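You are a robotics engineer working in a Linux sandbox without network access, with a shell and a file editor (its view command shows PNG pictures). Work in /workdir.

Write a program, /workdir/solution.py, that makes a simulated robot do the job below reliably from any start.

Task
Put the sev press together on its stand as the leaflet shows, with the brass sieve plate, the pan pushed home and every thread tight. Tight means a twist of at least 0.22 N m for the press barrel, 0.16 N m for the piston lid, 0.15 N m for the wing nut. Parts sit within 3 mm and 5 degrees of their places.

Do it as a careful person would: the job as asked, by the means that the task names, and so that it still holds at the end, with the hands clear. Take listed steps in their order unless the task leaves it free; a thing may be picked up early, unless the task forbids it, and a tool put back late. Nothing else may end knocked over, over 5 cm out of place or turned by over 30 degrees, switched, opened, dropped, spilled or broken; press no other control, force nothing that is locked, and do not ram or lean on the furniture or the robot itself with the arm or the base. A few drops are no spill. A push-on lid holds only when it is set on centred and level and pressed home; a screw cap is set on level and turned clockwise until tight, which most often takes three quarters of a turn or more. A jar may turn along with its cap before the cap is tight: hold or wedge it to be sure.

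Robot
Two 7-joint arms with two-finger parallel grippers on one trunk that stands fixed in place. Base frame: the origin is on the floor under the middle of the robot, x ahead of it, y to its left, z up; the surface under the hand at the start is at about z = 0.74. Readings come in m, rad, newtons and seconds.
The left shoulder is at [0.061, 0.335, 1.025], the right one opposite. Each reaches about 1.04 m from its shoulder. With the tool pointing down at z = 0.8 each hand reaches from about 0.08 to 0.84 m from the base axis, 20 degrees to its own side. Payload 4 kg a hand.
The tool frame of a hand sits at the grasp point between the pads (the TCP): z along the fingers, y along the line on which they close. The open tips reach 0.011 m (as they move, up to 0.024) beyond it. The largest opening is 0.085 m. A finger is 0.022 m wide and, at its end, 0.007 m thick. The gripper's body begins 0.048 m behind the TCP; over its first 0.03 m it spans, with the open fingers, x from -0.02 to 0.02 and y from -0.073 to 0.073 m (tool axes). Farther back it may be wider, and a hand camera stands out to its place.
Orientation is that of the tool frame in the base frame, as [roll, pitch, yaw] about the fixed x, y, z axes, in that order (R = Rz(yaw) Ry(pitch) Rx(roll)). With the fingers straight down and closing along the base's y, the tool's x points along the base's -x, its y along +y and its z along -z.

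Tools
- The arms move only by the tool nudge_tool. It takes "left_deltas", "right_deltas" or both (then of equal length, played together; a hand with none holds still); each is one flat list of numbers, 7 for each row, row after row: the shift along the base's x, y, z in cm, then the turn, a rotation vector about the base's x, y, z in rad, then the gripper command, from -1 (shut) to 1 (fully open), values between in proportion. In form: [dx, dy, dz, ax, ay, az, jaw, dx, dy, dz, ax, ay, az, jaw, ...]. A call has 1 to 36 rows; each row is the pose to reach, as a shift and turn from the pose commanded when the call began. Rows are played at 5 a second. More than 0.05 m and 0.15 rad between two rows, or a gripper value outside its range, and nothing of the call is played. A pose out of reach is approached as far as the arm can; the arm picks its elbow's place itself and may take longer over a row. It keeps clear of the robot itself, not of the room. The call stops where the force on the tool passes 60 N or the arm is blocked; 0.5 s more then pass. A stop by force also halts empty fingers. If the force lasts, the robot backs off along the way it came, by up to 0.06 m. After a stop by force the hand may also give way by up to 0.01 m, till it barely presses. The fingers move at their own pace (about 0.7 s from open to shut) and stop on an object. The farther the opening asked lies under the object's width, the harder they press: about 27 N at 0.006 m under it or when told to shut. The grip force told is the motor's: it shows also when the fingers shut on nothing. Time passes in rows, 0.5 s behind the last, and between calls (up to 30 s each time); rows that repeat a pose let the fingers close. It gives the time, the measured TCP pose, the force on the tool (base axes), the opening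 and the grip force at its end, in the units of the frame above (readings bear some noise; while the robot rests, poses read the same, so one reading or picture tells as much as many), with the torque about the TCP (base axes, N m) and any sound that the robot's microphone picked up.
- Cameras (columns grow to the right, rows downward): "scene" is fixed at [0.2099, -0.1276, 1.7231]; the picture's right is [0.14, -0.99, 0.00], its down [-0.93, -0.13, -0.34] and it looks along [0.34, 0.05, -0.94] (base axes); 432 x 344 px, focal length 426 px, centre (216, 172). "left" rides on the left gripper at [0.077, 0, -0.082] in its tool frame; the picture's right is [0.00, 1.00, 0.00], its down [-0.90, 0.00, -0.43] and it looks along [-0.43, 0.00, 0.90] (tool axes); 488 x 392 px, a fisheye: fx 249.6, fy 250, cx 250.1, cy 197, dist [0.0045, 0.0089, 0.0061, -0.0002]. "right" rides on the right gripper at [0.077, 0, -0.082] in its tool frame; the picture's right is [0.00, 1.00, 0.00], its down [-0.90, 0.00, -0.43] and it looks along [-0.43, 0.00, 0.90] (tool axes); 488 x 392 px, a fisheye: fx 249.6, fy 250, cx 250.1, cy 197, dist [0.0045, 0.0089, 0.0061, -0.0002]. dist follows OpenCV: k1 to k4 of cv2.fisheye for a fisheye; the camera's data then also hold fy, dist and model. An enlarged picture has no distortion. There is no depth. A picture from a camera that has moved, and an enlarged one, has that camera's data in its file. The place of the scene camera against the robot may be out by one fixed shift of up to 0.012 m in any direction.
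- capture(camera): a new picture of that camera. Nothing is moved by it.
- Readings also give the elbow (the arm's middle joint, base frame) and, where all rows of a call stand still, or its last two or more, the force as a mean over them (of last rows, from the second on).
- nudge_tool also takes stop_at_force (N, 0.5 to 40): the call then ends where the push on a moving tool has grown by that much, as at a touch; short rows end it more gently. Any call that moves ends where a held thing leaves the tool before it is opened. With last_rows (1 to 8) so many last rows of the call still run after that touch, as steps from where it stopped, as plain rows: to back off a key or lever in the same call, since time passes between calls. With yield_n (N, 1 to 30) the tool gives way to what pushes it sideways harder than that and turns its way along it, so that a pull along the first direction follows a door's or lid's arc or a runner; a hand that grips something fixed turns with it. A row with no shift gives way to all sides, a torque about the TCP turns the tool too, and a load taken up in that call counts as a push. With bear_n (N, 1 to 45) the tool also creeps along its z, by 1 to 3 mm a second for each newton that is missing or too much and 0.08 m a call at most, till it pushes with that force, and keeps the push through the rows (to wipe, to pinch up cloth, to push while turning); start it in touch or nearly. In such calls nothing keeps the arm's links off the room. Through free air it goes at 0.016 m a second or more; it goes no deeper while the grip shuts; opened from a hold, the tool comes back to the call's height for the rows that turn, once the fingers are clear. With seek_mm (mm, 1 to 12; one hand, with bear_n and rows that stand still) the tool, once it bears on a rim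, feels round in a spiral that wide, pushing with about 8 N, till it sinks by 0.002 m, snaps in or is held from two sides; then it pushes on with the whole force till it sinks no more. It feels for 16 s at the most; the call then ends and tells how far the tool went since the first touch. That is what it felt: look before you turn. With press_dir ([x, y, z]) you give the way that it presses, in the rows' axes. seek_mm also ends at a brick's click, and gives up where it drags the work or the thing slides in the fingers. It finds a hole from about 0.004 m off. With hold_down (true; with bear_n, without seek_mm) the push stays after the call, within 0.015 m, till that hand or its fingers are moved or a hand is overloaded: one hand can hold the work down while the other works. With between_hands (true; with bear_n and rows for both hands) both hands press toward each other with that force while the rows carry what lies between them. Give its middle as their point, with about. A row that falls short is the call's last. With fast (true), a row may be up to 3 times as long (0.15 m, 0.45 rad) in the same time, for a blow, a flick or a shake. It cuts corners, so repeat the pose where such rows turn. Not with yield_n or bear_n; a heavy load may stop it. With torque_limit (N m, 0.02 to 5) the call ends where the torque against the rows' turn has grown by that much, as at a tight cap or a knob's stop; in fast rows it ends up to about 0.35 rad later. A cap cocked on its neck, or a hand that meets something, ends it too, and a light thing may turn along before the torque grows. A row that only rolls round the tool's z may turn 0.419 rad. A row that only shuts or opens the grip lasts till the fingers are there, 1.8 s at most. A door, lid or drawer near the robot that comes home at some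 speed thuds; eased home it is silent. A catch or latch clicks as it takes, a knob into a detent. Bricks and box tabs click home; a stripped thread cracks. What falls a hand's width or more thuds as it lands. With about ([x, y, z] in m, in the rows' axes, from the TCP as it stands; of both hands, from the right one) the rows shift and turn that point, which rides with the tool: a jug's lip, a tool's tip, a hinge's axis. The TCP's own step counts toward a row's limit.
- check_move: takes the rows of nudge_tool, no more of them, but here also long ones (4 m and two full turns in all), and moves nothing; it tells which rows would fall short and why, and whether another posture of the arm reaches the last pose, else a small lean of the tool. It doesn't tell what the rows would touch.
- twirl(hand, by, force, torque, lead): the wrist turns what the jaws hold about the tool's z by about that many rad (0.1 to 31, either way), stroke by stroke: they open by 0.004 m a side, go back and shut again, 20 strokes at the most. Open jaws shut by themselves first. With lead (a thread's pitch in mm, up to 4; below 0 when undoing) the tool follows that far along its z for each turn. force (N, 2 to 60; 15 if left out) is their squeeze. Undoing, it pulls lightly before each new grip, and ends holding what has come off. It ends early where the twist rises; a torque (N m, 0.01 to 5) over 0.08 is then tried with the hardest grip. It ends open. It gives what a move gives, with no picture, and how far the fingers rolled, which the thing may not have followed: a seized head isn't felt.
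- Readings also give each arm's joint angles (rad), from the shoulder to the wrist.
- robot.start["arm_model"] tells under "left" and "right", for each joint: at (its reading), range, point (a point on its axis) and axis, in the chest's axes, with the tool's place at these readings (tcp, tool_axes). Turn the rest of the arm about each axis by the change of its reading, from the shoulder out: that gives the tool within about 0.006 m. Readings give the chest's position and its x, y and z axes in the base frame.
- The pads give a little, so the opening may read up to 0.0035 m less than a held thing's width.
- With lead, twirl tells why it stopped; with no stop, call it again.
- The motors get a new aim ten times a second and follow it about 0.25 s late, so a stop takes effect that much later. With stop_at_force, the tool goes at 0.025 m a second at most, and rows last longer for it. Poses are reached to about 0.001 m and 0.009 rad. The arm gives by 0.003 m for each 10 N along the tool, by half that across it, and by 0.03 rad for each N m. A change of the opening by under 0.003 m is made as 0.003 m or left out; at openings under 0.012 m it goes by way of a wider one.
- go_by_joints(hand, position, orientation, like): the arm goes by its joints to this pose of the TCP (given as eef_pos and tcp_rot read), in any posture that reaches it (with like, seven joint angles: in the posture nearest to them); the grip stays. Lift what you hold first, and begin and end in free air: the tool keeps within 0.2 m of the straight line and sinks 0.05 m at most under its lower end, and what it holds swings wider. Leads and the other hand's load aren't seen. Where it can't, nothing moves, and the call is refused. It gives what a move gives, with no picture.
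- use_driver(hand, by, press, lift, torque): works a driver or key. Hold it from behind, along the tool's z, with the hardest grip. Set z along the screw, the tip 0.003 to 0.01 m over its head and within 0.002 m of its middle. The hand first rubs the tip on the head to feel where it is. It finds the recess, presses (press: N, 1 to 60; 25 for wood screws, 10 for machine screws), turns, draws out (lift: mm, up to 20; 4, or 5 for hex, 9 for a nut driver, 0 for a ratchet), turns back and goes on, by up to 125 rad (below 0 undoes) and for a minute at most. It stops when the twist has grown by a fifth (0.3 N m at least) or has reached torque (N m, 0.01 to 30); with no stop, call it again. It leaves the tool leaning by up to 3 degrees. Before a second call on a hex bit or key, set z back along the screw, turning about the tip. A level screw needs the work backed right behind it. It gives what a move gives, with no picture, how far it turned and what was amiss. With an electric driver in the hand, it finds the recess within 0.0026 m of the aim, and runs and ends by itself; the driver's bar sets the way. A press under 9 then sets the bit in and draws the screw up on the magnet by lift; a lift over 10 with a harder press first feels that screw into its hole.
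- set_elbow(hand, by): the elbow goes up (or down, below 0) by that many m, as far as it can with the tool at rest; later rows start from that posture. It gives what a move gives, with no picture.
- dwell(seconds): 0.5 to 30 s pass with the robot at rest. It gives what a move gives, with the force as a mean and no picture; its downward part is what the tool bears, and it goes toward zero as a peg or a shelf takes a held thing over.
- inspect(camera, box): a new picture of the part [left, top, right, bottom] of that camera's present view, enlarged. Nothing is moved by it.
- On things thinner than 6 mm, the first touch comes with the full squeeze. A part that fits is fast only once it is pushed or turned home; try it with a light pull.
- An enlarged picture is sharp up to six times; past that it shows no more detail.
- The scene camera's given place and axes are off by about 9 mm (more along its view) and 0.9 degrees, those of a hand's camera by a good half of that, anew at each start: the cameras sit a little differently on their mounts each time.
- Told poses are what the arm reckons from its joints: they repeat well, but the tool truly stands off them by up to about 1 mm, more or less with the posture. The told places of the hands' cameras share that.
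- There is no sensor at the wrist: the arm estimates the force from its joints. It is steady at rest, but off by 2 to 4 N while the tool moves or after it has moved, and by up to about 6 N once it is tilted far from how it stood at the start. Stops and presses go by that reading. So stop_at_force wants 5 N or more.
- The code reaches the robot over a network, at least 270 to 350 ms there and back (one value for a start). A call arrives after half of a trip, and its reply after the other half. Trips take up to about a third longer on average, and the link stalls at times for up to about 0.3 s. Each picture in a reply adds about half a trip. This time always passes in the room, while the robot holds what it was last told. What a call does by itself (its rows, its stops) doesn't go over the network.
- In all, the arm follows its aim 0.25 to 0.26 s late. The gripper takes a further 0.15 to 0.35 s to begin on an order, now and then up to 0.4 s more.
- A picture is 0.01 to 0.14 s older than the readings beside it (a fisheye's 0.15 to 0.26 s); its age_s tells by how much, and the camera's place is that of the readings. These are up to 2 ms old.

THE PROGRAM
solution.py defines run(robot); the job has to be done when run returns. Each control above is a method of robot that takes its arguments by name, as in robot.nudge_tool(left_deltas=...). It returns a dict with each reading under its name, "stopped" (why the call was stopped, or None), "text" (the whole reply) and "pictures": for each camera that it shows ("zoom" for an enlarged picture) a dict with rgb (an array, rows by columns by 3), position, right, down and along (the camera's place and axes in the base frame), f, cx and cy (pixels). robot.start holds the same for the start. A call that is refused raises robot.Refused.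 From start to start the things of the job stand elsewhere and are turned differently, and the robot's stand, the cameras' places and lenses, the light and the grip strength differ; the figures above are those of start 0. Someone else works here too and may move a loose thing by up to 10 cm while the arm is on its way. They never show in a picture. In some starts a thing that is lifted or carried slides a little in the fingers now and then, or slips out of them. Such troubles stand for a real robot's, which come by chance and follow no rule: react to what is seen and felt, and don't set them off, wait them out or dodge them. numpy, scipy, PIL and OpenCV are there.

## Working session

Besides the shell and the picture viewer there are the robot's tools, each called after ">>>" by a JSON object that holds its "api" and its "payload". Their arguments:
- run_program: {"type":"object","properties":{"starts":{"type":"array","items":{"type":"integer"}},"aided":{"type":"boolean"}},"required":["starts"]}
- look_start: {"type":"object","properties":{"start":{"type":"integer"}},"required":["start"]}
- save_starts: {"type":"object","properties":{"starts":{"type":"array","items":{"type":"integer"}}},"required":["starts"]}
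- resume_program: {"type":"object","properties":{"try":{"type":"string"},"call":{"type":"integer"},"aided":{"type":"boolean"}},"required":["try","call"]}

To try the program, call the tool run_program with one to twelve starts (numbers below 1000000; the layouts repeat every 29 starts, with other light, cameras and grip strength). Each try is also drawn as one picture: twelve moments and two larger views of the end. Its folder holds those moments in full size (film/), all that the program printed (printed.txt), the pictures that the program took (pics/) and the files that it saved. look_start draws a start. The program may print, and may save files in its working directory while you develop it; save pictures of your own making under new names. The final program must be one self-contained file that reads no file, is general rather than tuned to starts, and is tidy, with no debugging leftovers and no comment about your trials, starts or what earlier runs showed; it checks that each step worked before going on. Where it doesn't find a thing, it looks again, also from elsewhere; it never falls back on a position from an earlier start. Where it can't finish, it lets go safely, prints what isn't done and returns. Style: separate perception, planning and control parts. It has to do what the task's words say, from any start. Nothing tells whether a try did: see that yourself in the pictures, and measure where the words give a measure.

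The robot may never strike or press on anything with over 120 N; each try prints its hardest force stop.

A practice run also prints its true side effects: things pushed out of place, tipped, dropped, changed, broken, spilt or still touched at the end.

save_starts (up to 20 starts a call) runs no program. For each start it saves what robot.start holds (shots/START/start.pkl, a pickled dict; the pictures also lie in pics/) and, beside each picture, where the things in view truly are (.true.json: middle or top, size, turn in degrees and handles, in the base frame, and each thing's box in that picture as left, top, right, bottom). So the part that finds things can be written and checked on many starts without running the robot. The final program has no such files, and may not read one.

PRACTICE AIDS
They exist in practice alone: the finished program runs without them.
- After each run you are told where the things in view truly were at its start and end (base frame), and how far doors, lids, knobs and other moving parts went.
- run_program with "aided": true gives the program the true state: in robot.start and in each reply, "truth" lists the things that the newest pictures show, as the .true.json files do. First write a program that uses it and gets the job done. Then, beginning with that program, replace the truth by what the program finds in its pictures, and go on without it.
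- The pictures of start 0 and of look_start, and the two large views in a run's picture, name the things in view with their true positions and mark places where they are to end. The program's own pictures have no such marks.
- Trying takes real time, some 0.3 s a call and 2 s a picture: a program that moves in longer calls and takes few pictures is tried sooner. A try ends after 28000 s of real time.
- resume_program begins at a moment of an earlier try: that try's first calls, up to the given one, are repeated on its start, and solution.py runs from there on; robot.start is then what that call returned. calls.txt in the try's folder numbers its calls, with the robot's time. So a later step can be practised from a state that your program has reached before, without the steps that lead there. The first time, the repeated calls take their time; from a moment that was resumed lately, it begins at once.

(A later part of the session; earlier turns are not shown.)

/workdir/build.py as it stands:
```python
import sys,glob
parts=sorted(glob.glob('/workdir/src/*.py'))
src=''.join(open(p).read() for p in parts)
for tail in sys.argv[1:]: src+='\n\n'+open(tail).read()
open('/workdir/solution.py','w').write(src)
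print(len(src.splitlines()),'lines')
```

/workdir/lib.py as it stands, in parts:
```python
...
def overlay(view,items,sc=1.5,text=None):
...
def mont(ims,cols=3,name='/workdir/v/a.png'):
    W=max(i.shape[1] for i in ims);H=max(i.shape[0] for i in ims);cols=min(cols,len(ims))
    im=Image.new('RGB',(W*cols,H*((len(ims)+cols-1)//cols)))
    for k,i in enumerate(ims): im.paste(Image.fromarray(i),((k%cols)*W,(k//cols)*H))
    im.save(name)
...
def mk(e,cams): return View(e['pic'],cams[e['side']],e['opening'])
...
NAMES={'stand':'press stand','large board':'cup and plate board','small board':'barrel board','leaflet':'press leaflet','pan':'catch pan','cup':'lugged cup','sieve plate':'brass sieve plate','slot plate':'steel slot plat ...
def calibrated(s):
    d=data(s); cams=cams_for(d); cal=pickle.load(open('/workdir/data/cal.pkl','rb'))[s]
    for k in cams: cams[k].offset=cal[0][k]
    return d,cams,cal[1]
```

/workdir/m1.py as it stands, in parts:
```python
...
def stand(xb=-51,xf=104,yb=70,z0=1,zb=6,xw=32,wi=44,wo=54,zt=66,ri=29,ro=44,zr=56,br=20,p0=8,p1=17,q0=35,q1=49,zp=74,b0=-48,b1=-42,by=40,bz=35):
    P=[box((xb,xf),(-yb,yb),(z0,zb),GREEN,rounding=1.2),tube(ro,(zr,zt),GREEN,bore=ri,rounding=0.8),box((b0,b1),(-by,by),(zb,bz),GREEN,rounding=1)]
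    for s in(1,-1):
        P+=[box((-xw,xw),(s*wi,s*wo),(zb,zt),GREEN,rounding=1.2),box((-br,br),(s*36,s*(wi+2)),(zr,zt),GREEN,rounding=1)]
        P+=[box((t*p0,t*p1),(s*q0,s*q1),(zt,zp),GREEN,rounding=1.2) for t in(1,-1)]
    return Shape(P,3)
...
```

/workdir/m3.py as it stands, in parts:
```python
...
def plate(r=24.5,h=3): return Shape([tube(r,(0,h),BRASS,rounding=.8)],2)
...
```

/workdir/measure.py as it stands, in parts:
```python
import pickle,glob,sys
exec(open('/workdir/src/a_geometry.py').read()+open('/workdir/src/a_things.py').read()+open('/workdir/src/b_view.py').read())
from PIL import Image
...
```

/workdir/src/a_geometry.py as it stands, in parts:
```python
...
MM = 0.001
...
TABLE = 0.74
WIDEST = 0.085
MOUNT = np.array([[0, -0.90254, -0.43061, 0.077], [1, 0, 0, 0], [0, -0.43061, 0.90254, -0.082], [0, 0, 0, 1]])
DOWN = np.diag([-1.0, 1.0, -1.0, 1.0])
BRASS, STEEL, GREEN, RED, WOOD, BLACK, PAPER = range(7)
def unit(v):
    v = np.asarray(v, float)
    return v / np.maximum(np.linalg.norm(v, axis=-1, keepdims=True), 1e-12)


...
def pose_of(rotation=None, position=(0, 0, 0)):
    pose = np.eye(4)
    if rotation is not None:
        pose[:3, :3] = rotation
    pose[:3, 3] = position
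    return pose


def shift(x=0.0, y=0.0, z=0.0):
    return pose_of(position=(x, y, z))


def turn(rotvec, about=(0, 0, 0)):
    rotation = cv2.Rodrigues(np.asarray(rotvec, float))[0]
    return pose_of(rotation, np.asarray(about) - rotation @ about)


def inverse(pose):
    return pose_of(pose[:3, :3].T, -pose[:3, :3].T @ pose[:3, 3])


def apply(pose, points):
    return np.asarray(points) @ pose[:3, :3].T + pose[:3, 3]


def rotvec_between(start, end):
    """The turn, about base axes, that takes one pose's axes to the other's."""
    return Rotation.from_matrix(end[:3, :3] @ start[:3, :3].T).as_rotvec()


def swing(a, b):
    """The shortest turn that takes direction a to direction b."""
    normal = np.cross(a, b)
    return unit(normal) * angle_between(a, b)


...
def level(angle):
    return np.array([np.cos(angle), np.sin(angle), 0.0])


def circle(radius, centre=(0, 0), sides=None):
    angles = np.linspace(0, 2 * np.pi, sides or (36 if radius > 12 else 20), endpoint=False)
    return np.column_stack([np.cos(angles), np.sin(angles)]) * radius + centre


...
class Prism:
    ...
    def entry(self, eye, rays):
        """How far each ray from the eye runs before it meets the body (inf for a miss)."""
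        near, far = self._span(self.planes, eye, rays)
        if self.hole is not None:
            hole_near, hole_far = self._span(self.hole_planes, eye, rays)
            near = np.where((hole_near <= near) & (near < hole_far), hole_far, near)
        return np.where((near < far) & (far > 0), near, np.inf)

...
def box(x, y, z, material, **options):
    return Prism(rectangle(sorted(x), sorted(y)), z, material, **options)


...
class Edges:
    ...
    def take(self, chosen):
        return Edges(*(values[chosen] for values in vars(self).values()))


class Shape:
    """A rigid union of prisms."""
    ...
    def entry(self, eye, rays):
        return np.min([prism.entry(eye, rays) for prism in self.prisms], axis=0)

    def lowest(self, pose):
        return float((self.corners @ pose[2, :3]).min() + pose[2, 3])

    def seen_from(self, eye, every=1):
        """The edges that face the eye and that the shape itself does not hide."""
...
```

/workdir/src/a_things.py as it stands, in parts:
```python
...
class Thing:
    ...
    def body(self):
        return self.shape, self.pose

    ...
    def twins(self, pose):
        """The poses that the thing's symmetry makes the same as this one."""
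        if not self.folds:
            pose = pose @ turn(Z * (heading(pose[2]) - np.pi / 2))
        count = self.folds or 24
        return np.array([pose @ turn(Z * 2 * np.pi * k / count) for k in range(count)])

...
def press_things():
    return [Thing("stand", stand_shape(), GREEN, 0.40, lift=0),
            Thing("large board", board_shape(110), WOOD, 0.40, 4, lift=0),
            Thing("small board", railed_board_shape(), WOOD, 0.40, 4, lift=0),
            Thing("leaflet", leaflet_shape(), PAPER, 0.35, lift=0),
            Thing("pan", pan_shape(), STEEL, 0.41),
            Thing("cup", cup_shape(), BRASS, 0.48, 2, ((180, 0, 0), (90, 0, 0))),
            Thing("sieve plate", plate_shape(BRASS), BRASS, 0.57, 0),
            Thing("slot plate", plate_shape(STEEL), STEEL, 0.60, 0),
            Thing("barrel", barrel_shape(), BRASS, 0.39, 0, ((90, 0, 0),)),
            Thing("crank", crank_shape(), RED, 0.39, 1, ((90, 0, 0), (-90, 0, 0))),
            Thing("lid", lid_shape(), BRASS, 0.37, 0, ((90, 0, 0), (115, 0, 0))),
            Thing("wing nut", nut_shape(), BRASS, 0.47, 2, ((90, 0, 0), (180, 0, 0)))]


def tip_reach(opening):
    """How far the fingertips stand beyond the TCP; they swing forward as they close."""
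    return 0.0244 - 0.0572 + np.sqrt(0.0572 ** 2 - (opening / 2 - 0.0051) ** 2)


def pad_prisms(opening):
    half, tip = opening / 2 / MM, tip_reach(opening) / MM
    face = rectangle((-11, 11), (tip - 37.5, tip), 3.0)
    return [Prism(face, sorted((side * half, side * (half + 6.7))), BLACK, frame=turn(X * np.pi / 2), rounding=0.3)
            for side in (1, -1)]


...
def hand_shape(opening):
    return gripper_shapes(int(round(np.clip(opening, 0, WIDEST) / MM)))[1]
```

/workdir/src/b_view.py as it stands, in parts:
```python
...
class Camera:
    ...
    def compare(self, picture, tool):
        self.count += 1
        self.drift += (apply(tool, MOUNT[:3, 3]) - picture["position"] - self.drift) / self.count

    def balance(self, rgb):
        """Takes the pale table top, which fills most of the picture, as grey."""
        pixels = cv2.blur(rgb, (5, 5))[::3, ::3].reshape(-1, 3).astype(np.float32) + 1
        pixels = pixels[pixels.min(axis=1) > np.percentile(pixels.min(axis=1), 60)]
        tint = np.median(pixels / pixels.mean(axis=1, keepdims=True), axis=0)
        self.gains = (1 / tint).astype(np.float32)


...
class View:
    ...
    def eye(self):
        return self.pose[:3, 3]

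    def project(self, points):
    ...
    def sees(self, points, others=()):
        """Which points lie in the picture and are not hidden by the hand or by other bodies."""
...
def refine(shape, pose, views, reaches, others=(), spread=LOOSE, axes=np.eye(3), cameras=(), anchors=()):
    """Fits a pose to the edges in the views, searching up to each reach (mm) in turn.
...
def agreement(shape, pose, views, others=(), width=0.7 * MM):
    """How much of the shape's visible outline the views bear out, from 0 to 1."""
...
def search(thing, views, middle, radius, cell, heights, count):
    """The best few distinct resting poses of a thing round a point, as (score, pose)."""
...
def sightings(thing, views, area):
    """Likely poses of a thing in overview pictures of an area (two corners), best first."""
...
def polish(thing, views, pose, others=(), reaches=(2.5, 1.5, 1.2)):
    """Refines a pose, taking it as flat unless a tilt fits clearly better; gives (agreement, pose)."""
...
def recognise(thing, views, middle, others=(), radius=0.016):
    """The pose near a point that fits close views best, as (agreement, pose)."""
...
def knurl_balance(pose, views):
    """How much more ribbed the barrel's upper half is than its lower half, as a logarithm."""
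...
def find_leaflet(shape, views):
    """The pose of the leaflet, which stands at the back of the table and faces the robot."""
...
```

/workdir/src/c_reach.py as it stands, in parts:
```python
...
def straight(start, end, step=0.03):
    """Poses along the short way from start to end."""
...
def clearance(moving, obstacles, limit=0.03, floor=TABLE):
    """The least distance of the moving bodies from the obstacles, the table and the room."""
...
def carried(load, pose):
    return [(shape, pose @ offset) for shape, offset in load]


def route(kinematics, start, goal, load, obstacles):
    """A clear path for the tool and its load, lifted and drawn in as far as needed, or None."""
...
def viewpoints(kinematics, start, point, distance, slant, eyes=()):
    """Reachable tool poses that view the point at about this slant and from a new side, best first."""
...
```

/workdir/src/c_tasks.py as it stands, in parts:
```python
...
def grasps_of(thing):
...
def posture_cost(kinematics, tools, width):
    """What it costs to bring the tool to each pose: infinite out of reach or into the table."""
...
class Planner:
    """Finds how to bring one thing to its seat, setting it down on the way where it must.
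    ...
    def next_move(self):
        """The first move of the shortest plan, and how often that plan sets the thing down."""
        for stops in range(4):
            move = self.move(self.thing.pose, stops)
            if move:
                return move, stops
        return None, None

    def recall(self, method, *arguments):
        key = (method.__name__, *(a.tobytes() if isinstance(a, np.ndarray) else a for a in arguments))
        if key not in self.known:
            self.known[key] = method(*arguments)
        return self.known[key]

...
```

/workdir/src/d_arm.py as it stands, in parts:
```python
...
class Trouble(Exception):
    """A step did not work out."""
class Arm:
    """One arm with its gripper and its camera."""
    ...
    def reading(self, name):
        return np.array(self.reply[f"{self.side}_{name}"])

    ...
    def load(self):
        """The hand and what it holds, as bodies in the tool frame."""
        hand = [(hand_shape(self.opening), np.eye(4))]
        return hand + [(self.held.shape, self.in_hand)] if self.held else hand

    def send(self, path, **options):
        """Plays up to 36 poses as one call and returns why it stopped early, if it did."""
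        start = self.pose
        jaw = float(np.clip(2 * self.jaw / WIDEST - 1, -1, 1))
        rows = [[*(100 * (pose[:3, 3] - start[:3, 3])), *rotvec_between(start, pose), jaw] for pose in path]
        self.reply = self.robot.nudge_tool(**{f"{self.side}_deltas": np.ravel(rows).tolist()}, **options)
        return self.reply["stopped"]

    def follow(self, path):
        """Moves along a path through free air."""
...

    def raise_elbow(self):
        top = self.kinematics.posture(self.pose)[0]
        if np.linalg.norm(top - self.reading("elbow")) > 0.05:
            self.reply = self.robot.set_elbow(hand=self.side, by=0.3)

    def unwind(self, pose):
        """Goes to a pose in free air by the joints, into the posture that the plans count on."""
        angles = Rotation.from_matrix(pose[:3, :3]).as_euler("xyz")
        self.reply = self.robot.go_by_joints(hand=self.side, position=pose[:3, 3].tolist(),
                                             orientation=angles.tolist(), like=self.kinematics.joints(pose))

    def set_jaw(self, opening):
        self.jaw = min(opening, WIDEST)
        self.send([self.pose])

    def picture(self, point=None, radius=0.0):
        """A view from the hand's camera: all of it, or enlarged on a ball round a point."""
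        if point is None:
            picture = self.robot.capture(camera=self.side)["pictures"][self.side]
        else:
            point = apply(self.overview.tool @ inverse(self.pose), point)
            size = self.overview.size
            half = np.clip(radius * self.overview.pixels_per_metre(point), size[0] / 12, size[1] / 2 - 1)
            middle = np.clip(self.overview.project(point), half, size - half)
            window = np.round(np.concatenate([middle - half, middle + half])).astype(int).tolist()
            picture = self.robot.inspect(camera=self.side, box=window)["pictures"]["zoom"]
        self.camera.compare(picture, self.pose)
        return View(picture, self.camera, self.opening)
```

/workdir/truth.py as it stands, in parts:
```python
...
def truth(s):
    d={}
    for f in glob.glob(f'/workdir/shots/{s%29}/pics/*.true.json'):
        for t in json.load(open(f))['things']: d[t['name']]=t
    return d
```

```bash
cd /workdir; kill -- -$(cat /tmp/bash_jobs.1000/64182040a440/pid); cat o1.txt o2.txt | grep -E "NONE|\[[23] |c[1-9]\.|Err|rror"; tail -n1 o1.txt o2.txt
```

```text
2 lid: [2 r c0.58 lean 29>25 o22 0.7s] [1 r c0.65 lean 45>45 o22 0.3s] [0 l c0.77 lean 0>0 o22 0.0s]
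2 crank: NONE 0.3s
2 wing nut: NONE 237.5s
4 pan: NONE 15.9s
4 lid: [2 r c0.45 lean 29>0 o22 0.5s] [1 l c0.63 lean 55>35 o22 0.3s] [0 l c0.25 lean 0>0 o22 0.0s]
4 wing nut: NONE 1.1s
6 wing nut: NONE 1.0s
7 pan: NONE 15.0s
7 barrel: NONE 292.5s
17 pan: NONE 12.4s
17 barrel: [2 r c0.36 lean 25>25 o22 0.6s] [1 r c0.37 lean 45>45 o22 0.2s] [0 l c0.51 lean 0>0 o22 0.0s]
17 lid: NONE 218.8s
17 crank: [0 r c1.71 lean 15>15 o13 0.1s]
17 wing nut: NONE 1.6s
18 pan: [0 l c1.25 lean 15>15 o22 0.0s]
18 lid: [2 r c0.32 lean 0>0 o22 0.6s] [1 l c0.63 lean 45>45 o22 0.2s] [0 r c0.68 lean 0>0 o22 0.0s]
18 wing nut: NONE 248.7s
19 crank: [0 r c1.00 lean 15>15 o13 0.1s]
19 wing nut: NONE 1.0s
20 barrel: [2 r c0.36 lean 25>25 o22 0.6s] [1 r c0.35 lean 45>45 o22 0.2s] [0 l c0.27 lean 0>0 o22 0.0s]
20 crank: [2 l c1.19 lean 12>0 o22 0.4s] [1 l c0.96 lean 25>65 o22 0.2s] [0 l c0.17 lean 0>0 o22 0.0s]
20 wing nut: NONE 1.0s
21 pan: NONE 13.6s
==> o1.txt <==
7 barrel: NONE 292.5s

==> o2.txt <==
21 sieve plate: [0 l c0.58 lean 12>12 o22 0.0s]
```

```bash
cd /workdir; python - <<'E'
p='src/c_tasks.py'; s=open(p).read()
s=s.replace('''        for stops in range(4):
''','''        for stops in range(4 if self.seat_in_reach() else 0):
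''')
s=s.replace('''    def recall(self''','''    def seat_in_reach(self):
        return any(self.recall(self.delivery, arm, grasp, 0)[1] is not None
                   for arm in self.arms for grasp in grasps_of(self.thing) if grasp.fits)

    def recall(self''')
open(p,'w').write(s)
E
cat > t4.py <<'E'
from lib import *
T={t.name:t for t in press_things()}
ims=[]
for s,n in ((4,'wing nut'),(6,'wing nut'),(17,'wing nut'),(19,'wing nut'),(20,'wing nut'),(2,'crank')):
    d,cams,sp=calibrated(s); res=pickle.load(open(f'data/found{s}.pkl','rb'))
    tr=d['truth']['barrel board']; bp=shift(*tr['centre'][:2],TABLE)@turn(Z*np.radians(tr['yaw']+90))
    v=[mk(x,cams) for x in d['views'] if x['tag']==NAMES[n]][0]
    print(s,n,res[n][2,:3].round(2),'low',round(T[n].shape.lowest(res[n])-TABLE,4),apply(inverse(bp),apply(res[n],T[n].shape.centre)).round(3))
    ims.append(overlay(v,[(T[n].shape,res[n]),(T['small board'].shape,bp)],0.8,str(s)))
mont(ims,3)
E
OMP_NUM_THREADS=1 python t4.py
```

```text
4 wing nut [0. 1. 0.] low -0.0002 [-0.017 -0.123  0.007]
6 wing nut [-0.42  0.91  0.07] low -0.0008 [-0.108 -0.09   0.008]
17 wing nut [-0.29  0.96  0.03] low 0.0085 [-0.048 -0.025  0.016]
19 wing nut [0.38 0.91 0.18] low -0.0004 [-0.024 -0.105  0.009]
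20 wing nut [ 0.01 -0.86 -0.52] low -0.0001 [-0.072 -0.112  0.007]
2 crank [-0.27  0.96  0.02] low -0.0006 [-0.093  0.043  0.017]
```

View /workdir/v/a.png

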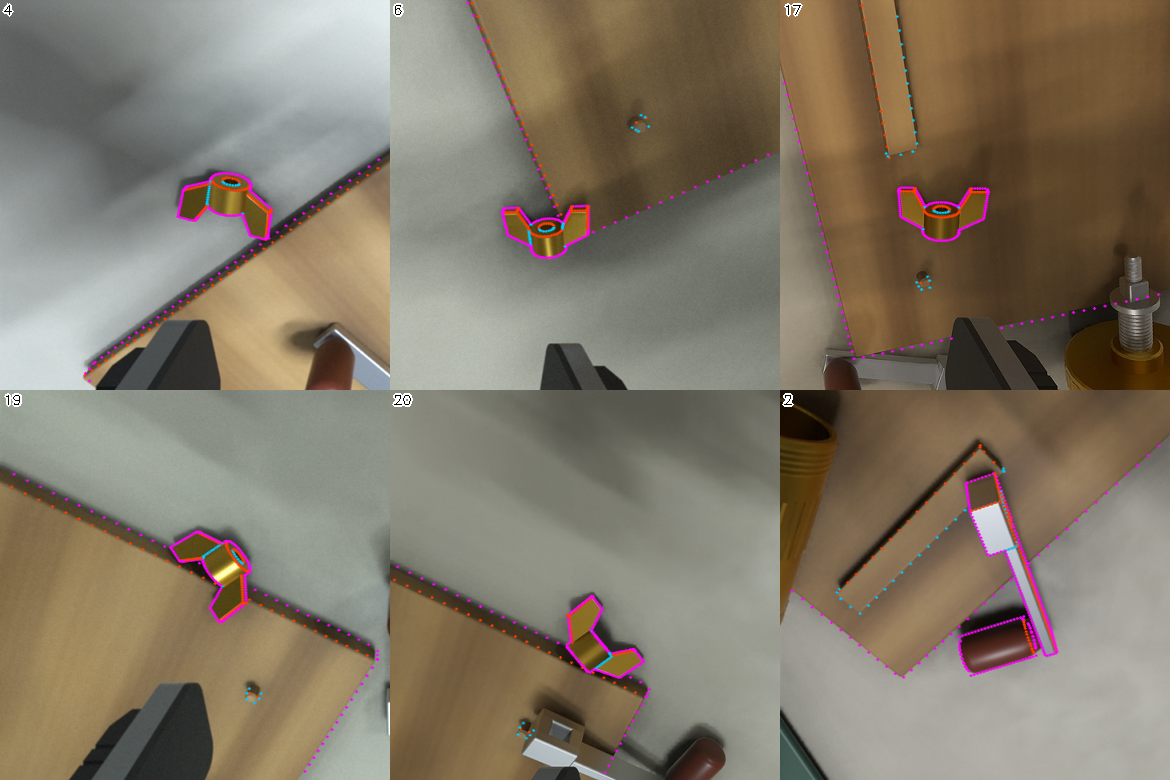

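```bash
cd /workdir; cat >> src/d_arm.py <<'E'
E
python - <<'E'
p='/workdir/src/d_arm.py'; s=open(p).read()
s=s.replace('''    def raise_elbow(self):''','''    def feel(self, goal, force=8.0, step=0.002):
        """Moves straight to a pose, slowly; tells whether a touch ended the move."""
        path = straight(self.pose, goal, step)
        return any(self.send(path[k:k + 36], stop_at_force=force) for k in range(0, len(path), 36))

    def raise_elbow(self):''')
open(p,'w').write(s)
E
cat > src/e_bench.py <<'E'
AREA = ((0.3, -0.6), (0.92, 0.48))
UNSEEN = (Shape([box((330, 950), (-620, 520), (0, 85), PAPER)], 30.0), shift(z=TABLE))
CALIBRATION_VIEWS = ((0.24, 0.6, -2.2), (0.3, 0.1, -1.1), (0.23, 0.55, 0.0), (0.21, 0.1, 1.1),
                     (0.24, 0.6, 2.2), (0.32, 0.7, 1.5))


class Bench:
    """The things on the table as they were last seen, and the arms that go round and look at them."""

    def __init__(self, robot):
        self.arms = [Arm(robot, side) for side in ("left", "right")]
        self.things = {thing.name: thing for thing in press_things()}
        self.stand = self.things["stand"]
        self.boards = [self.things["large board"], self.things["small board"]]
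        self.active = self.arms[0]
        self.overviews = []
        self.seen = {}

    def bodies(self, *without):
        without += tuple(arm.held for arm in self.arms)
        return [thing.body for thing in self.things.values() if thing.pose is not None and thing not in without]

    def obstacles(self, arm):
        hands = [(hand_shape(WIDEST), other.rest) for other in self.arms if other is not arm]
        unseen = [UNSEEN] if any(thing.pose is None for thing in self.things.values()) else []
        return self.bodies() + hands + unseen

    def go(self, arm, goal):
        """Brings a hand to a pose by a clear way, the other hand to its rest first."""
        if arm is not self.active:
            self.go(self.active, self.active.rest)
            self.active = arm
        path = route(arm.kinematics, arm.pose, goal, arm.load, self.obstacles(arm))
        if path is None:
            legs = [route(arm.kinematics, *ends, arm.load, self.obstacles(arm))
                    for ends in ((arm.pose, arm.rest), (arm.rest, goal))]
            if any(leg is None for leg in legs):
                raise Trouble(f"there is no clear way for the {arm.side} arm")
            path = np.concatenate(legs)
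        arm.follow(path)

    def look(self, point, radius, views=(), arms=None, distance=0.23, slant=0.5, roll=None, at=None):
        """An enlarged view of a point, from another side than the given views, unhidden if it can be."""
        options = []
        for arm in arms or self.arms:
            eyes = [view.eye for view in views]
            for cost, pose in viewpoints(arm.kinematics, arm.pose, point, distance, slant, eyes):
                cost += 0.5 * (arm is not self.active)
                if roll is not None:
                    cost += 2 * abs(arm.kinematics.roll(pose) - roll * arm.kinematics.outward)
                options.append((cost, arm, pose))
        clear = []
        for cost, arm, pose in sorted(options, key=lambda option: option[0]):
            if len(clear) < 12 and clearance(carried(arm.load, pose), self.obstacles(arm)) > 0.018:
                hidden = hidden_share(apply(pose, MOUNT[:3, 3]), point, radius / 3, self.bodies(at)) if at else 0
                clear.append((cost + 2 * hidden, arm, pose))
        if not clear:
            raise Trouble("there is no place to look from")
        _, arm, pose = min(clear, key=lambda option: option[0])
        self.go(arm, pose)
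        return arm.picture(point, radius)

    def survey(self):
        """Takes pictures of the whole table from above."""
        self.overviews = []
        for arm in sorted(self.arms, key=lambda arm: arm is not self.active):
            outward = arm.kinematics.outward
            for x, y in ((0.56, 0.315 * outward - 0.045), (0.53, 0.02 * outward)):
                self.go(arm, shift(x, y, TABLE + 0.3) @ turn(-Z * outward * np.pi / 2) @ DOWN)
                self.overviews.append(arm.picture())

    def calibrate(self, arm, middle):
        """Finds how the camera sits on the hand, from views of the stand and of the finger pads."""
        views = [self.look(middle, 0.105, arms=[arm], distance=distance, slant=slant, roll=roll)
                 for distance, slant, roll in CALIBRATION_VIEWS]
        pads = []
        for opening, radius in ((0.06, 0.05), (0.02, 0.035)):
            arm.set_jaw(opening)
            view = arm.picture(apply(arm.pose, 0.005 * Z), radius)
            view.blockers = []
            pads.append((view, Shape(pad_prisms(arm.opening), 1.5), view.tool))
        arm.set_jaw(WIDEST)
        return fit_camera(self.stand, views, middle, arm.camera, pads)

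    def take_stock(self):
        """Calibrates the cameras and finds everything on the table."""
        for arm in self.arms:
            arm.unwind(arm.rest)
        leaflet = self.things["leaflet"]
        for _ in range(3):
            self.survey()
            leaflet.pose = find_leaflet(leaflet.shape, self.overviews)[1]
            guesses = sightings(self.stand, self.overviews, AREA)
            fits = [self.calibrate(arm, apply(guess, self.stand.shape.centre))
                    for guess in guesses[:1] for arm in self.arms[::-1]]
            if fits and min(score for score, _ in fits) >= self.stand.match:
                break
        else:
            raise Trouble("the stand was not found")
        self.stand.pose = fits[-1][1]
        leaflet.pose = find_leaflet(leaflet.shape, self.overviews)[1]
        for board in self.boards:
            guess = apply(sightings(board, self.overviews, AREA)[0], board.shape.centre)
            pose = recognise(board, self.overviews, guess)[1]
            board.pose = max(board.twins(pose), key=lambda twin: twin[0, 0])
        for thing in self.things.values():
            if thing.pose is None:
                self.find(thing)
        for board in self.boards:
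            near = [view for thing, views in self.seen.items() for view in views
                    if np.linalg.norm(thing.centre - board.centre) < 0.2]
            board.pose = polish(board, self.overviews + near, board.pose, self.bodies(board), (3, 2, 1.5))[1]

    def examine(self, thing, middle, radius=0.016):
        """Looks at a place from two sides for a thing; gives (agreement, pose, views)."""
        frame, others, views = thing.shape.radius + radius + 0.008, self.bodies(thing), []
        for _ in range(2):
            views.append(self.look(middle, frame, views, at=thing))
            score, pose = recognise(thing, views, middle, others, radius)
            if score < 0.7 * thing.match:
                break
            middle = apply(pose, thing.shape.centre)
        return score, pose, views

    def find(self, thing):
        """Looks for a thing at the places where the overviews may show it, then in new overviews."""
        best = (0.0, None, None)
        for attempt in range(2):
            if attempt or not self.overviews:
                self.survey()
            taken = [body for body in self.bodies(thing, *self.boards)]
            guesses = [guess for guess in sightings(thing, self.overviews, AREA)
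                       if not overlaps((thing.shape, guess), taken)]
            for guess in guesses[:5]:
                best = max(best, self.examine(thing, apply(guess, thing.shape.centre)), key=lambda fit: fit[0])
                if best[0] >= thing.match:
                    break
            if best[0] >= 0.85 * thing.match:
                return self.accept(thing, *best[1:])
        raise Trouble(f"the {thing.name} was not found")

    def accept(self, thing, pose, views):
        if thing.name == "barrel":
            if abs(knurl_balance(pose, views)) < 0.7:
                views = views + [self.look(apply(pose, thing.shape.centre), 0.05, views, slant=0.9, at=thing)]
            if knurl_balance(pose, views) < 0:
                pose = pose @ turn(X * np.pi, thing.shape.centre)
        thing.pose = settled(thing.shape, pose, [board.body for board in self.boards])
        self.seen[thing] = views


E
python - <<'E'
p='/workdir/src/b_view.py'; s=open(p).read()
s=s.rstrip('\n')+'''


def fit_camera(stand, views, middle, camera, pads):
    """Fits a camera's offset and the stand's pose to views of the stand; gives (agreement, pose)."""
    camera.offset = np.eye(4)
    pose = search(stand, views, middle, 0.025, 0.007, [0], 1)[0][1]
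    for reaches, tilt in (((16, 12, 9, 6, 4, 3), 0.01), ((2, 1.5, 1, 1), 0.005)):
        pose = refine(stand.shape, pose, views, reaches, spread=(0.01, 0.01, 0.001, tilt, tilt, 0.2),
                      cameras=[camera], anchors=pads)
    return agreement(stand.shape, pose, views), pose


def settled(shape, pose, supports):
    """The pose moved up or down onto the table or a support, if it is within 3 mm of resting."""
    points = apply(pose, shape.probes)
    for step in sorted(np.arange(-3, 3.1, 0.25) * MM):
        gaps = [support.distance(apply(inverse(place), points + step * Z)).min() for support, place in supports]
        if points[:, 2].min() + step >= TABLE and min(gaps, default=0) > -0.6 * MM:
            return shift(z=step) @ pose if step > -2.9 * MM else pose
    return pose


def overlaps(body, others):
    """Whether a body takes up much the same place as one of the others."""
    points = apply(body[1], body[0].probes)
    return any(np.mean(shape.distance(apply(inverse(pose), points)) < 0.005) > 0.5 for shape, pose in others)


def hidden_share(eye, point, radius, bodies):
    """How much of a level disc round a point the bodies hide from an eye."""
    targets = point + radius * np.array([level(angle) for angle in range(6)])
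    hidden = np.zeros(len(targets), bool)
    for shape, pose in bodies:
        start, ends = apply(inverse(pose), eye), apply(inverse(pose), targets)
        hidden |= shape.entry(start, unit(ends - start)) < np.linalg.norm(ends - start, axis=1) - 0.01
    return hidden.mean()


'''
open(p,'w').write(s)
p='/workdir/src/d_arm.py'; s=open(p).read()
s=s.replace('''        self.camera.compare(picture, self.pose)
''','''        if not self.camera.count:
            self.camera.balance(picture["rgb"])
        self.camera.compare(picture, self.pose)
''')
open(p,'w').write(s)
E
cat > src/f_job.py <<'E'
# ======================================================================================
# The job
# ======================================================================================

def held_pose(arm, view, others):
    """The held thing's pose in the tool frame as a view shows it, with its agreement."""
    shape, tool = arm.held.shape, view.tool
    spread = (0.003, 0.0005, 0.003, 0.01, 0.1, 0.03)
    pose = refine(shape, tool @ arm.in_hand, [view], (4, 2.5, 1.5, 1, 1), others, spread, tool[:3, :3])
    return agreement(shape, pose, [view], others), inverse(tool) @ pose


class Job(Bench):
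    def planner(self, thing, ways):
        floors = [other for other in self.things.values() if other.fitted or other in (self.stand, *self.boards)]
        return Planner(thing, self.arms, [floor.body for floor in floors if floor is not thing],
                       self.bodies(thing, *floors), ways)

    def pick(self, thing, move):
        arm, tool = move.arm, move.source @ move.grasp.tool
        self.go(arm, tool @ shift(z=-APPROACH))
        arm.set_jaw(move.opening)
        view = arm.picture(thing.centre, thing.shape.radius + 0.01)
        score, pose = polish(thing, [view], move.source, self.bodies(thing))
        print(thing.name, "hover", round(score, 2), ((apply(pose, thing.shape.centre) - thing.centre) * 1e3).round(1))
        if arm.feel(tool):
            raise Trouble(f"the hand met something on its way to the {thing.name}")
        arm.set_jaw(0)
        print("opening", arm.opening, move.grasp.width, arm.reading("contact_force"))
        arm.held, arm.in_hand = thing, inverse(arm.pose) @ move.source
        arm.follow(straight(arm.pose, shift(z=0.03) @ arm.pose, 0.006))

    def check_hold(self, arm, radius=0.0):
        thing = arm.held
        view = arm.picture(apply(arm.pose @ arm.in_hand, thing.shape.centre), max(radius, thing.shape.radius + 0.01))
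        score, in_hand = held_pose(arm, view, self.bodies())
        print(thing.name, "in hand", round(score, 2), ((apply(in_hand, thing.shape.centre) - apply(arm.in_hand, thing.shape.centre)) * 1e3).round(1),
              np.degrees(rotvec_between(arm.in_hand, in_hand)).round(1))
        arm.in_hand = in_hand
        return view

    def release(self, arm, opening):
        thing = arm.held
        thing.pose = arm.pose @ arm.in_hand
        arm.held = None
        arm.set_jaw(opening)
        arm.follow(straight(arm.pose, arm.pose @ shift(z=-APPROACH), 0.01))

    def set_down(self, thing, move):
        arm = move.arm
        self.go(arm, move.way[0] @ inverse(arm.in_hand))
        self.check_hold(arm)
        arm.follow(straight(arm.pose, shift(z=0.006) @ move.way[-1] @ inverse(arm.in_hand), 0.01))
        touched = arm.feel(shift(z=-0.0005) @ move.way[-1] @ inverse(arm.in_hand), 5.0, 0.0007)
        print("set down", touched, arm.reading("contact_force"))
        self.release(arm, move.grasp.width + 0.022)
        score, pose, views = self.examine(thing, thing.centre)
        print("after", round(score, 2), ((apply(pose, thing.shape.centre) - thing.centre) * 1e3).round(1), pose[2, 2].round(2))
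        self.accept(thing, pose, views)

    def fetch(self, thing, ways):
        for _ in range(5):
            move, stops = self.planner(thing, ways).next_move()
            if move is None:
                raise Trouble(f"the {thing.name} cannot be taken")
            self.pick(thing, move)
            if not stops:
                return move
            self.set_down(thing, move)
E
cat > x/dev.py <<'E'
import pickle,sys,time,os,traceback
np.set_printoptions(suppress=True,precision=4,linewidth=200)
class Spy:
    def __init__(s,robot): s.robot=robot; s.start=robot.start; s.n=0; s.truth={t['name']:t for t in robot.start.get('truth') or []}
    def __getattr__(s,n):
        f=getattr(s.robot,n)
        if not callable(f): return f
        def g(**k):
            r=f(**k); s.n+=1; s.last=r
            for t in r.get('truth') or []: s.truth[t['name']]=t
            return r
        return g
def slim(v):
    import copy
    v=copy.copy(v); v._cache={}; v.rgb=None; v.blockers=[(None,p) for _,p in v.blockers]; return v
def save(job,name,**extra):
    spy=job.arms[0].robot
    st=dict(n=spy.n,active=job.arms.index(job.active),things={k:(t.pose,t.fitted) for k,t in job.things.items()},extra=extra,
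        arms=[dict(cam=vars(a.camera),jaw=a.jaw,held=a.held and a.held.name,in_hand=a.in_hand,reply={k:v for k,v in a.reply.items() if k not in('pictures','truth')}) for a in job.arms],
        start={k:v for k,v in spy.first.items() if k!='truth'})
    pickle.dump(st,open(name+'.pkl','wb')); print(f'== {name} @ call {spy.n}')
def load(robot,path):
    st=pickle.load(open(path,'rb')); spy=Spy(robot); spy.start=spy.first=st['start']; spy.n=st['n']; job=Job(spy)
    for k,(p,f) in st['things'].items(): job.things[k].pose,job.things[k].fitted=p,f
    for a,d in zip(job.arms,st['arms']):
        vars(a.camera).update(d['cam']); a.jaw=d['jaw']; a.held=d['held'] and job.things[d['held']]; a.in_hand=d['in_hand']; a.reply=d['reply']
    job.active=job.arms[st['active']]
    return job,st['extra']
def fresh(robot):
    spy=Spy(robot); spy.first=robot.start; return Job(spy)
def draw(view,items,name,sc=1.5):
    im=cv2.resize(view.raw,None,fx=sc,fy=sc,interpolation=cv2.INTER_CUBIC)
    for k,(shape,pose) in enumerate(items):
        e=shape.seen_from(apply(inverse(pose),view.eye))
        e=e.take(view.sees(apply(pose,e.points),items[:k]+items[k+1:]))
        for u,o,c in zip((view.project(apply(pose,e.points))+0.5)*sc-0.5,e.outline,e.contour):
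            cv2.circle(im,(int(u[0]*16),int(u[1]*16)),12,(255,0,255) if o else (0,200,255) if c else (255,60,0),-1,cv2.LINE_AA,4)
    cv2.imwrite(name+'.png',im[...,::-1])
def say(arm,tag=''):
    print(tag,'pos',(arm.pose[:3,3]*1e3).round(1),'F',arm.reading('contact_force'),'T',arm.reading('ft_torque'),'open',arm.opening,'|',arm.reply['stopped'])
E
cat > x/e1.py <<'E'
def run(robot):
    job=fresh(robot); t0=time.process_time()
    job.take_stock(); print('cpu',time.process_time()-t0,'clock',job.active.reply['clock'])
    save(job,'stock')
    T=job.things; sp=job.stand.pose; pan=T['pan']
    move=job.fetch(pan,[[sp@shift(.1,0,.04),sp@shift(.1,0,.009),sp@shift(.05,0,.009),sp@shift(.018,0,.008)]])
    arm=move.arm
    job.go(arm,move.way[0]@inverse(arm.in_hand))
    v=job.check_hold(arm,0.1); draw(v,[(pan.shape,v.tool@arm.in_hand),job.stand.body],'o1')
    save(job,'pan',way=move.way)
E
python build.py x/dev.py x/e1.py
```

```text
1590 lines
```

>>> {"api": "run_program", "payload": {"starts": [0], "aided": true}}

```text
start 0: the program ran to its end; ended at 287 s after 108 calls; force stops 0; side effects: press pan is still touched; picture: runs/012_start0/film.png
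truly, at the start (base frame, m): press stand middle [0.583, -0.035, 0.777], turned -85.0 degrees; catch pan middle [0.666, 0.234, 0.771], turned -95.0 degrees; lugged cup middle [0.514, 0.175, 0.762], turned -169.0 degrees; brass sieve plate middle [0.603, 0.124, 0.759], turned -95.0 degrees; crank middle [0.507, -0.415, 0.759], turned -22.0 degrees; press barrel middle [0.593, -0.174, 0.775], turned 136.0 degrees; piston lid middle [0.672, -0.327, 0.779], turned -161.0 degrees; wing nut middle [0.605, -0.317, 0.757], turned -98.0 degrees; barrel board middle [0.602, -0.274, 0.748], turned -87.0 degrees; cup and plate board middle [0.619, 0.183, 0.749], turned -95.0 degrees; steel slot plate middle [0.678, 0.118, 0.759], turned -95.0 degrees
truly, at the end (base frame, m): press stand middle [0.583, -0.035, 0.777], turned -85.0 degrees; catch pan middle [0.509, -0.042, 0.801], turned -84.0 degrees; lugged cup middle [0.514, 0.175, 0.762], turned -169.0 degrees; brass sieve plate middle [0.603, 0.124, 0.759], turned -95.0 degrees; crank middle [0.507, -0.415, 0.759], turned -22.0 degrees; press barrel middle [0.593, -0.174, 0.775], turned 136.0 degrees; piston lid middle [0.672, -0.327, 0.779], turned -161.0 degrees; wing nut middle [0.605, -0.317, 0.757], turned -98.0 degrees; barrel board middle [0.602, -0.274, 0.748], turned -87.0 degrees; steel slot plate middle [0.678, 0.118, 0.759], turned -95.0 degrees; cup and plate board middle [0.619, 0.183, 0.749], turned -95.0 degrees; press leaflet middle [0.873, -0.041, 0.873], turned -92.0 degrees
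cpu 82.880412554 clock 259.7
== stock @ call 99
pan hover 0.43 [0.1 1.2 0.7]
opening 0.004 0.0034 [0.6 1.4 3.2]
pan in hand 0.46 [-2.   0.  -1.7] [-0.  -0.4 -0.6]
== pan @ call 108
```

View /workdir/runs/012_start0/o1.png

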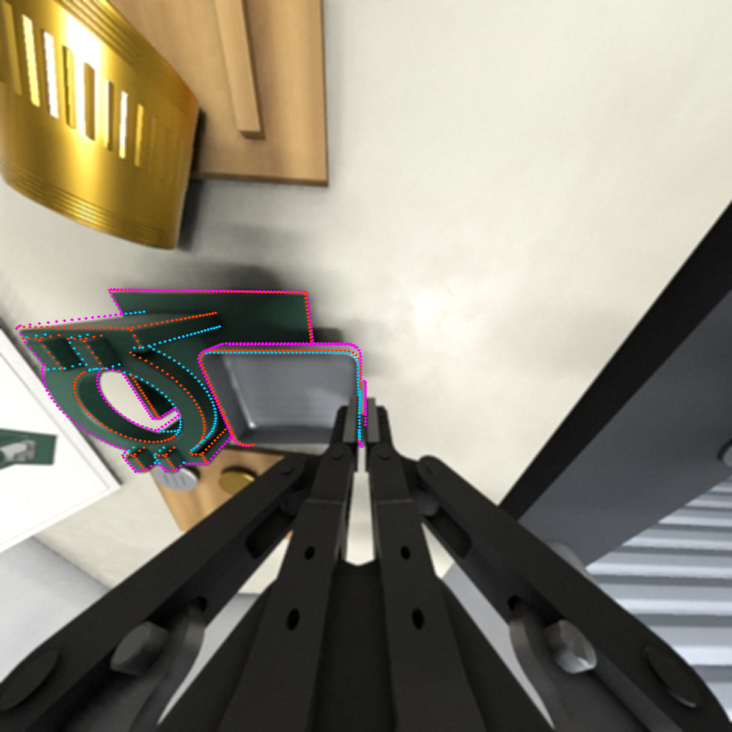

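```bash
cd /workdir; tail -12 runs/012_start0/calls.txt | cut -c1-220
```

```text
97 257.9 s nudge_tool
98 259.7 s set_elbow
99 260.0 s inspect
100 266.3 s nudge_tool
101 270.5 s nudge_tool
102 272.4 s nudge_tool
103 272.8 s inspect
104 278.5 s nudge_tool
105 280.2 s nudge_tool
106 282.3 s nudge_tool
107 286.4 s nudge_tool
108 286.8 s inspect
```

```bash
cd /workdir; cat > x/fit.py <<'E'
def align(job,arm,base,offset,target,gap,tag,rounds=3):
    thing=arm.held
    for k in range(rounds):
        c=apply(arm.pose@arm.in_hand,thing.shape.centre*[0,0,0])
        view=arm.picture(c,0.065)
        others=job.bodies()
        tool=view.tool
        p=refine(thing.shape,tool@arm.in_hand,[view],(3,2,1.5,1,1),others,(0.001,0.0005,0.001,0.01,0.03,0.02),tool[:3,:3])
        a=agreement(thing.shape,p,[view],others)
        ih=inverse(tool)@p
        o=job.bodies(base)+[(thing.shape,p)]
        bp=refine(base.shape,base.pose,[view],(2,1.5,1,1),o,(0.001,0.001,0.0003,0.003,0.003,0.01))
        want=shift(*(apply(bp,offset)-target[:3,3]+gap*Z))@target
        if not thing.folds: want=pose_of(turn(swing(p[:3,2],want[:3,2]))[:3,:3]@p[:3,:3],want[:3,3])
        print(tag,k,'a',round(a,2),round(agreement(base.shape,bp,[view],o),2),'inhand d',((ih[:3,3]-arm.in_hand[:3,3])*1e3).round(2),np.degrees(rotvec_between(arm.in_hand,ih)).round(1),'base d',((bp[:3,3]-base.pose[:3,3])*1e3).round(2),'err',((want[:3,3]-p[:3,3])*1e3).round(2),np.degrees(rotvec_between(p,want)).round(2))
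        draw(view,[(thing.shape,p),(base.shape,bp)],f'{tag}{k}')
        if k<rounds-1: arm.follow(straight(arm.pose,want@inverse(p)@arm.pose))
    arm.in_hand=ih
    return p
def fit(job,thing,base,z,gap,yaws=None):
    seat=base.pose@shift(z=z)
    if thing.name=='cup': seat=seat@turn(Z*np.pi/2)
    ways=[[shift(z=gap)@p,p] for p in (thing.twins(seat) if yaws is None else [seat@turn(Z*y) for y in yaws])]
    move=job.fetch(thing,ways); arm=move.arm
    job.go(arm,move.way[0]@inverse(arm.in_hand))
    p=align(job,arm,base,z*Z,move.way[-1],gap,thing.name.split()[-1]+'_')
    return arm,move
E
cat > x/e2.py <<'E'
def run(robot):
    job,ex=load(robot,'/workdir/runs/012_start0/pan.pkl'); way=ex['way']
    T=job.things; sp=job.stand.pose; pan=T['pan']; arm=job.active
    arm.in_hand=shift(.002,0,.0017)@arm.in_hand
    for p in way[1:]:
        print(arm.feel(p@inverse(arm.in_hand))); say(arm)
    print(arm.feel(shift(z=-0.003)@arm.pose,5,.0007)); say(arm,'down'); print(arm.reply['text'][-400:])
    job.release(arm,0.011)
    arm.set_jaw(0)
    home=sp@shift(.0078,0,.0075)
    tools=[shift(.0534+.011,0,.005+tip_reach(0))@turn(Z*f)@DOWN for f in (0,np.pi)]
    t=min(tools,key=lambda t:posture_cost(arm.kinematics,home@t,0))
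    job.go(arm,home@shift(.02,0,.05)@t); arm.feel(home@shift(.02,0,0)@t)
    print(arm.feel(home@shift(-.006)@t,8,.001)); say(arm,'push'); print((inverse(home@t)@arm.pose)[:3,3], arm.reply['text'][-400:])
    arm.follow(straight(arm.pose,home@shift(.005,0,0)@t)); arm.follow(straight(arm.pose,home@shift(.008,0,.06)@t)); arm.set_jaw(WIDEST)
    pan.pose=home; pan.fitted=True
    vs=[]
    for k in range(2): vs.append(job.look(apply(home,[.035,0,.02]),0.07,vs,at=pan))
    a,p=polish(pan,vs,home,job.bodies(pan)); print('pan',a,inverse(sp)@p)
    draw(vs[0],[(pan.shape,p),job.stand.body],'pan0')
    save(job,'panhome')
    cup=T['cup']; arm,move=fit(job,cup,job.stand,.056,.03)
    save(job,'cuphover')
    print(arm.feel(shift(z=-0.033)@arm.pose,6,.001)); say(arm,'cup'); print((arm.pose@arm.in_hand)[:3,3]-move.way[-1][:3,3],arm.reply['text'][-400:])
    job.release(arm,0.075); cup.fitted=True
    vs=[]
    for k in range(2): vs.append(job.look(cup.centre,0.06,vs,at=cup))
    a,cup.pose=polish(cup,vs,cup.pose,job.bodies(cup)); print('cup',a,inverse(sp)@cup.pose)
    draw(vs[0],[cup.body,job.stand.body],'cup')
    save(job,'cupin')
E
python build.py x/dev.py x/fit.py x/e2.py
```

```text
1639 lines
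```

>>> {"api": "resume_program", "payload": {"try": "012_start0", "call": 108, "aided": true}}

```text
start 0: the program ran to its end; ended at 385 s after 39 calls; force stops 0; side effects: none; picture: runs/013_start0/film.png
truly, at the start (base frame, m): press stand middle [0.583, -0.035, 0.777], turned -85.0 degrees; catch pan middle [0.666, 0.234, 0.771], turned -95.0 degrees; lugged cup middle [0.514, 0.175, 0.762], turned -169.0 degrees; brass sieve plate middle [0.603, 0.124, 0.759], turned -95.0 degrees; crank middle [0.507, -0.415, 0.759], turned -22.0 degrees; press barrel middle [0.593, -0.174, 0.775], turned 136.0 degrees; piston lid middle [0.672, -0.327, 0.779], turned -161.0 degrees; wing nut middle [0.605, -0.317, 0.757], turned -98.0 degrees; barrel board middle [0.602, -0.274, 0.748], turned -87.0 degrees; cup and plate board middle [0.619, 0.183, 0.749], turned -95.0 degrees; steel slot plate middle [0.678, 0.118, 0.759], turned -95.0 degrees
truly, at the end (base frame, m): press stand middle [0.583, -0.035, 0.777], turned -85.0 degrees; catch pan middle [0.6, -0.032, 0.769], turned -85.0 degrees; lugged cup middle [0.61, -0.032, 0.808], turned -84.0 degrees; brass sieve plate middle [0.603, 0.124, 0.759], turned -95.0 degrees; crank middle [0.507, -0.415, 0.759], turned -22.0 degrees; press barrel middle [0.593, -0.174, 0.775], turned 136.0 degrees; piston lid middle [0.672, -0.327, 0.779], turned -161.0 degrees; wing nut middle [0.605, -0.317, 0.757], turned -98.0 degrees; barrel board middle [0.602, -0.274, 0.748], turned -87.0 degrees; press leaflet middle [0.873, -0.041, 0.873], turned -92.0 degrees; steel slot plate middle [0.678, 0.118, 0.759], turned -95.0 degrees; cup and plate board middle [0.619, 0.183, 0.749], turned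 -95.0 degrees
s: [0.063, 0.138, 0.232, 1.667, -0.024, 1.347, 0.169]
right_elbow: [0.1199, -0.3321, 1.441]
left joints allow a turn about the tool's z of: [2.793, -4.538]
chest position: [-0.0001, -0.0, 1.0246]
chest axes: [[1.0, 0.0, 0.0001], [0.0, 1.0, 0.0], [-0.0001, 0.0, 1.0]]
True
push pos [538.  -39.6 777.2] F [-0.2  1.6 -0.5] T [-0.32  0.2   0.02] open 0.0 | stopped in row 25 (left hand): the force on the tool changed by as much as was asked; the commanded pose now lies on the row's line, as far along as the tool got
[-0.0005 -0.0003 -0.0004] , 0.232, 1.667, -0.024, 1.347, 0.169]
right_elbow: [0.12, -0.332, 1.4409]
left joints allow a turn about the tool's z of: [4.363, -2.793]
chest position: [-0.0, -0.0, 1.0246]
chest axes: [[1.0, 0.0, 0.0], [0.0, 1.0, 0.0], [0.0, 0.0, 1.0]]
stopped in row 25 (left hand): the force on the tool changed by as much as was asked; the commanded pose now lies on the row's line, as far along as the tool got
pan 0.5041952786578767 [[ 1.     -0.0053  0.0012  0.008 ]
 [ 0.0053  1.      0.0021 -0.0017]
 [-0.0012 -0.0021  1.      0.0084]
 [ 0.      0.      0.      1.    ]]
== panhome @ call 126
cup hover 0.51 [ 1.  -0.1  2. ]
opening 0.058 0.058100000000000006 [ 1.3 -0.1  0.6]
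cup_ 0 a 0.47 0.54 inhand d [ 0.7  -0.54 -1.08] [-0.  -0.5  0. ] base d [-0.43 -0.03 -0.24] err [ 0.24 -0.53 -1.28] [0.39 0.04 0.27]
cup_ 1 a 0.47 0.55 inhand d [ 0.66 -0.56 -1.07] [-0.  -0.5  0. ] base d [-0.62 -0.15 -0.11] err [ 0.33 -0.38  0.49] [-0.02 -0.09 -0.22]
cup_ 2 a 0.47 0.54 inhand d [ 0.66 -0.54 -1.08] [-0.  -0.5  0. ] base d [-0.56 -0.08 -0.1 ] err [ 0.32 -0.35  0.22] [-0.02 -0.04 -0.24]
== cuphover @ call 140
True
cup pos [610.2 -32.9 826.9] F [-0.7 -0.3  0.9] T [-0.04 -0.16 -0.3 ] open 0.058 | stopped in row 34 (right hand): the force on the tool changed by as much as was asked; the commanded pose now lies on the row's line, as far along as the tool got
[-0.0002  0.0002 -0.0007] 124, 1.066, 0.106, 1.129, 1.124]
right_elbow: [0.3722, -0.1902, 1.2699]
right joints allow a turn about the tool's z of: [4.712, -2.269]
chest position: [-0.0, -0.0, 1.0246]
chest axes: [[1.0, 0.0, 0.0], [0.0, 1.0, 0.0], [0.0, 0.0, 1.0]]
stopped in row 34 (right hand): the force on the tool changed by as much as was asked; the commanded pose now lies on the row's line, as far along as the tool got
cup 0.467271371369797 [[-0.0012  1.      0.0001  0.0003]
 [-1.     -0.0012  0.0004 -0.    ]
 [ 0.0004 -0.0001  1.      0.0564]
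 [ 0.      0.      0.      1.    ]]
== cupin @ call 147
```

```bash
cd /workdir; cat > x/e3.py <<'E'
def look2(job,th,r,tag):
    vs=[]
    for k in range(2): vs.append(job.look(th.centre,r,vs,at=th,slant=0.3 if 'plate' in th.name else 0.6))
    a,th.pose=polish(th,vs,th.pose,job.bodies(th)); print(th.name,a,(inverse(job.stand.pose)@th.pose)[:3,2:].T)
    draw(vs[0],[th.body,job.things['cup'].body],tag)
def run(robot):
    job,ex=load(robot,'/workdir/runs/013_start0/cupin.pkl')
    T=job.things; sp=job.stand.pose; cup=T['cup']; plate=T['sieve plate']; barrel=T['barrel']
    arm,move=fit(job,plate,cup,.027,.01)
    print(arm.feel(shift(z=-0.014)@arm.pose,5,.0007)); say(arm,'plate'); print((arm.pose@arm.in_hand)[:3,3]-move.way[-1][:3,3])
    job.release(arm,0.065); plate.fitted=True; plate.pose=cup.pose@shift(z=.008)
    look2(job,plate,.045,'plate')
    save(job,'platein')
    arm,move=fit(job,barrel,cup,.011,.025)
    save(job,'barrelhover')
    print(arm.feel(shift(z=-0.027)@arm.pose,6,.001)); say(arm,'barrel'); print((arm.pose@arm.in_hand)[:3,3]-move.way[-1][:3,3],arm.reply['text'][-200:])
    save(job,'barreldown')
E
python build.py x/dev.py x/fit.py x/e3.py
```

```text
1626 lines
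```

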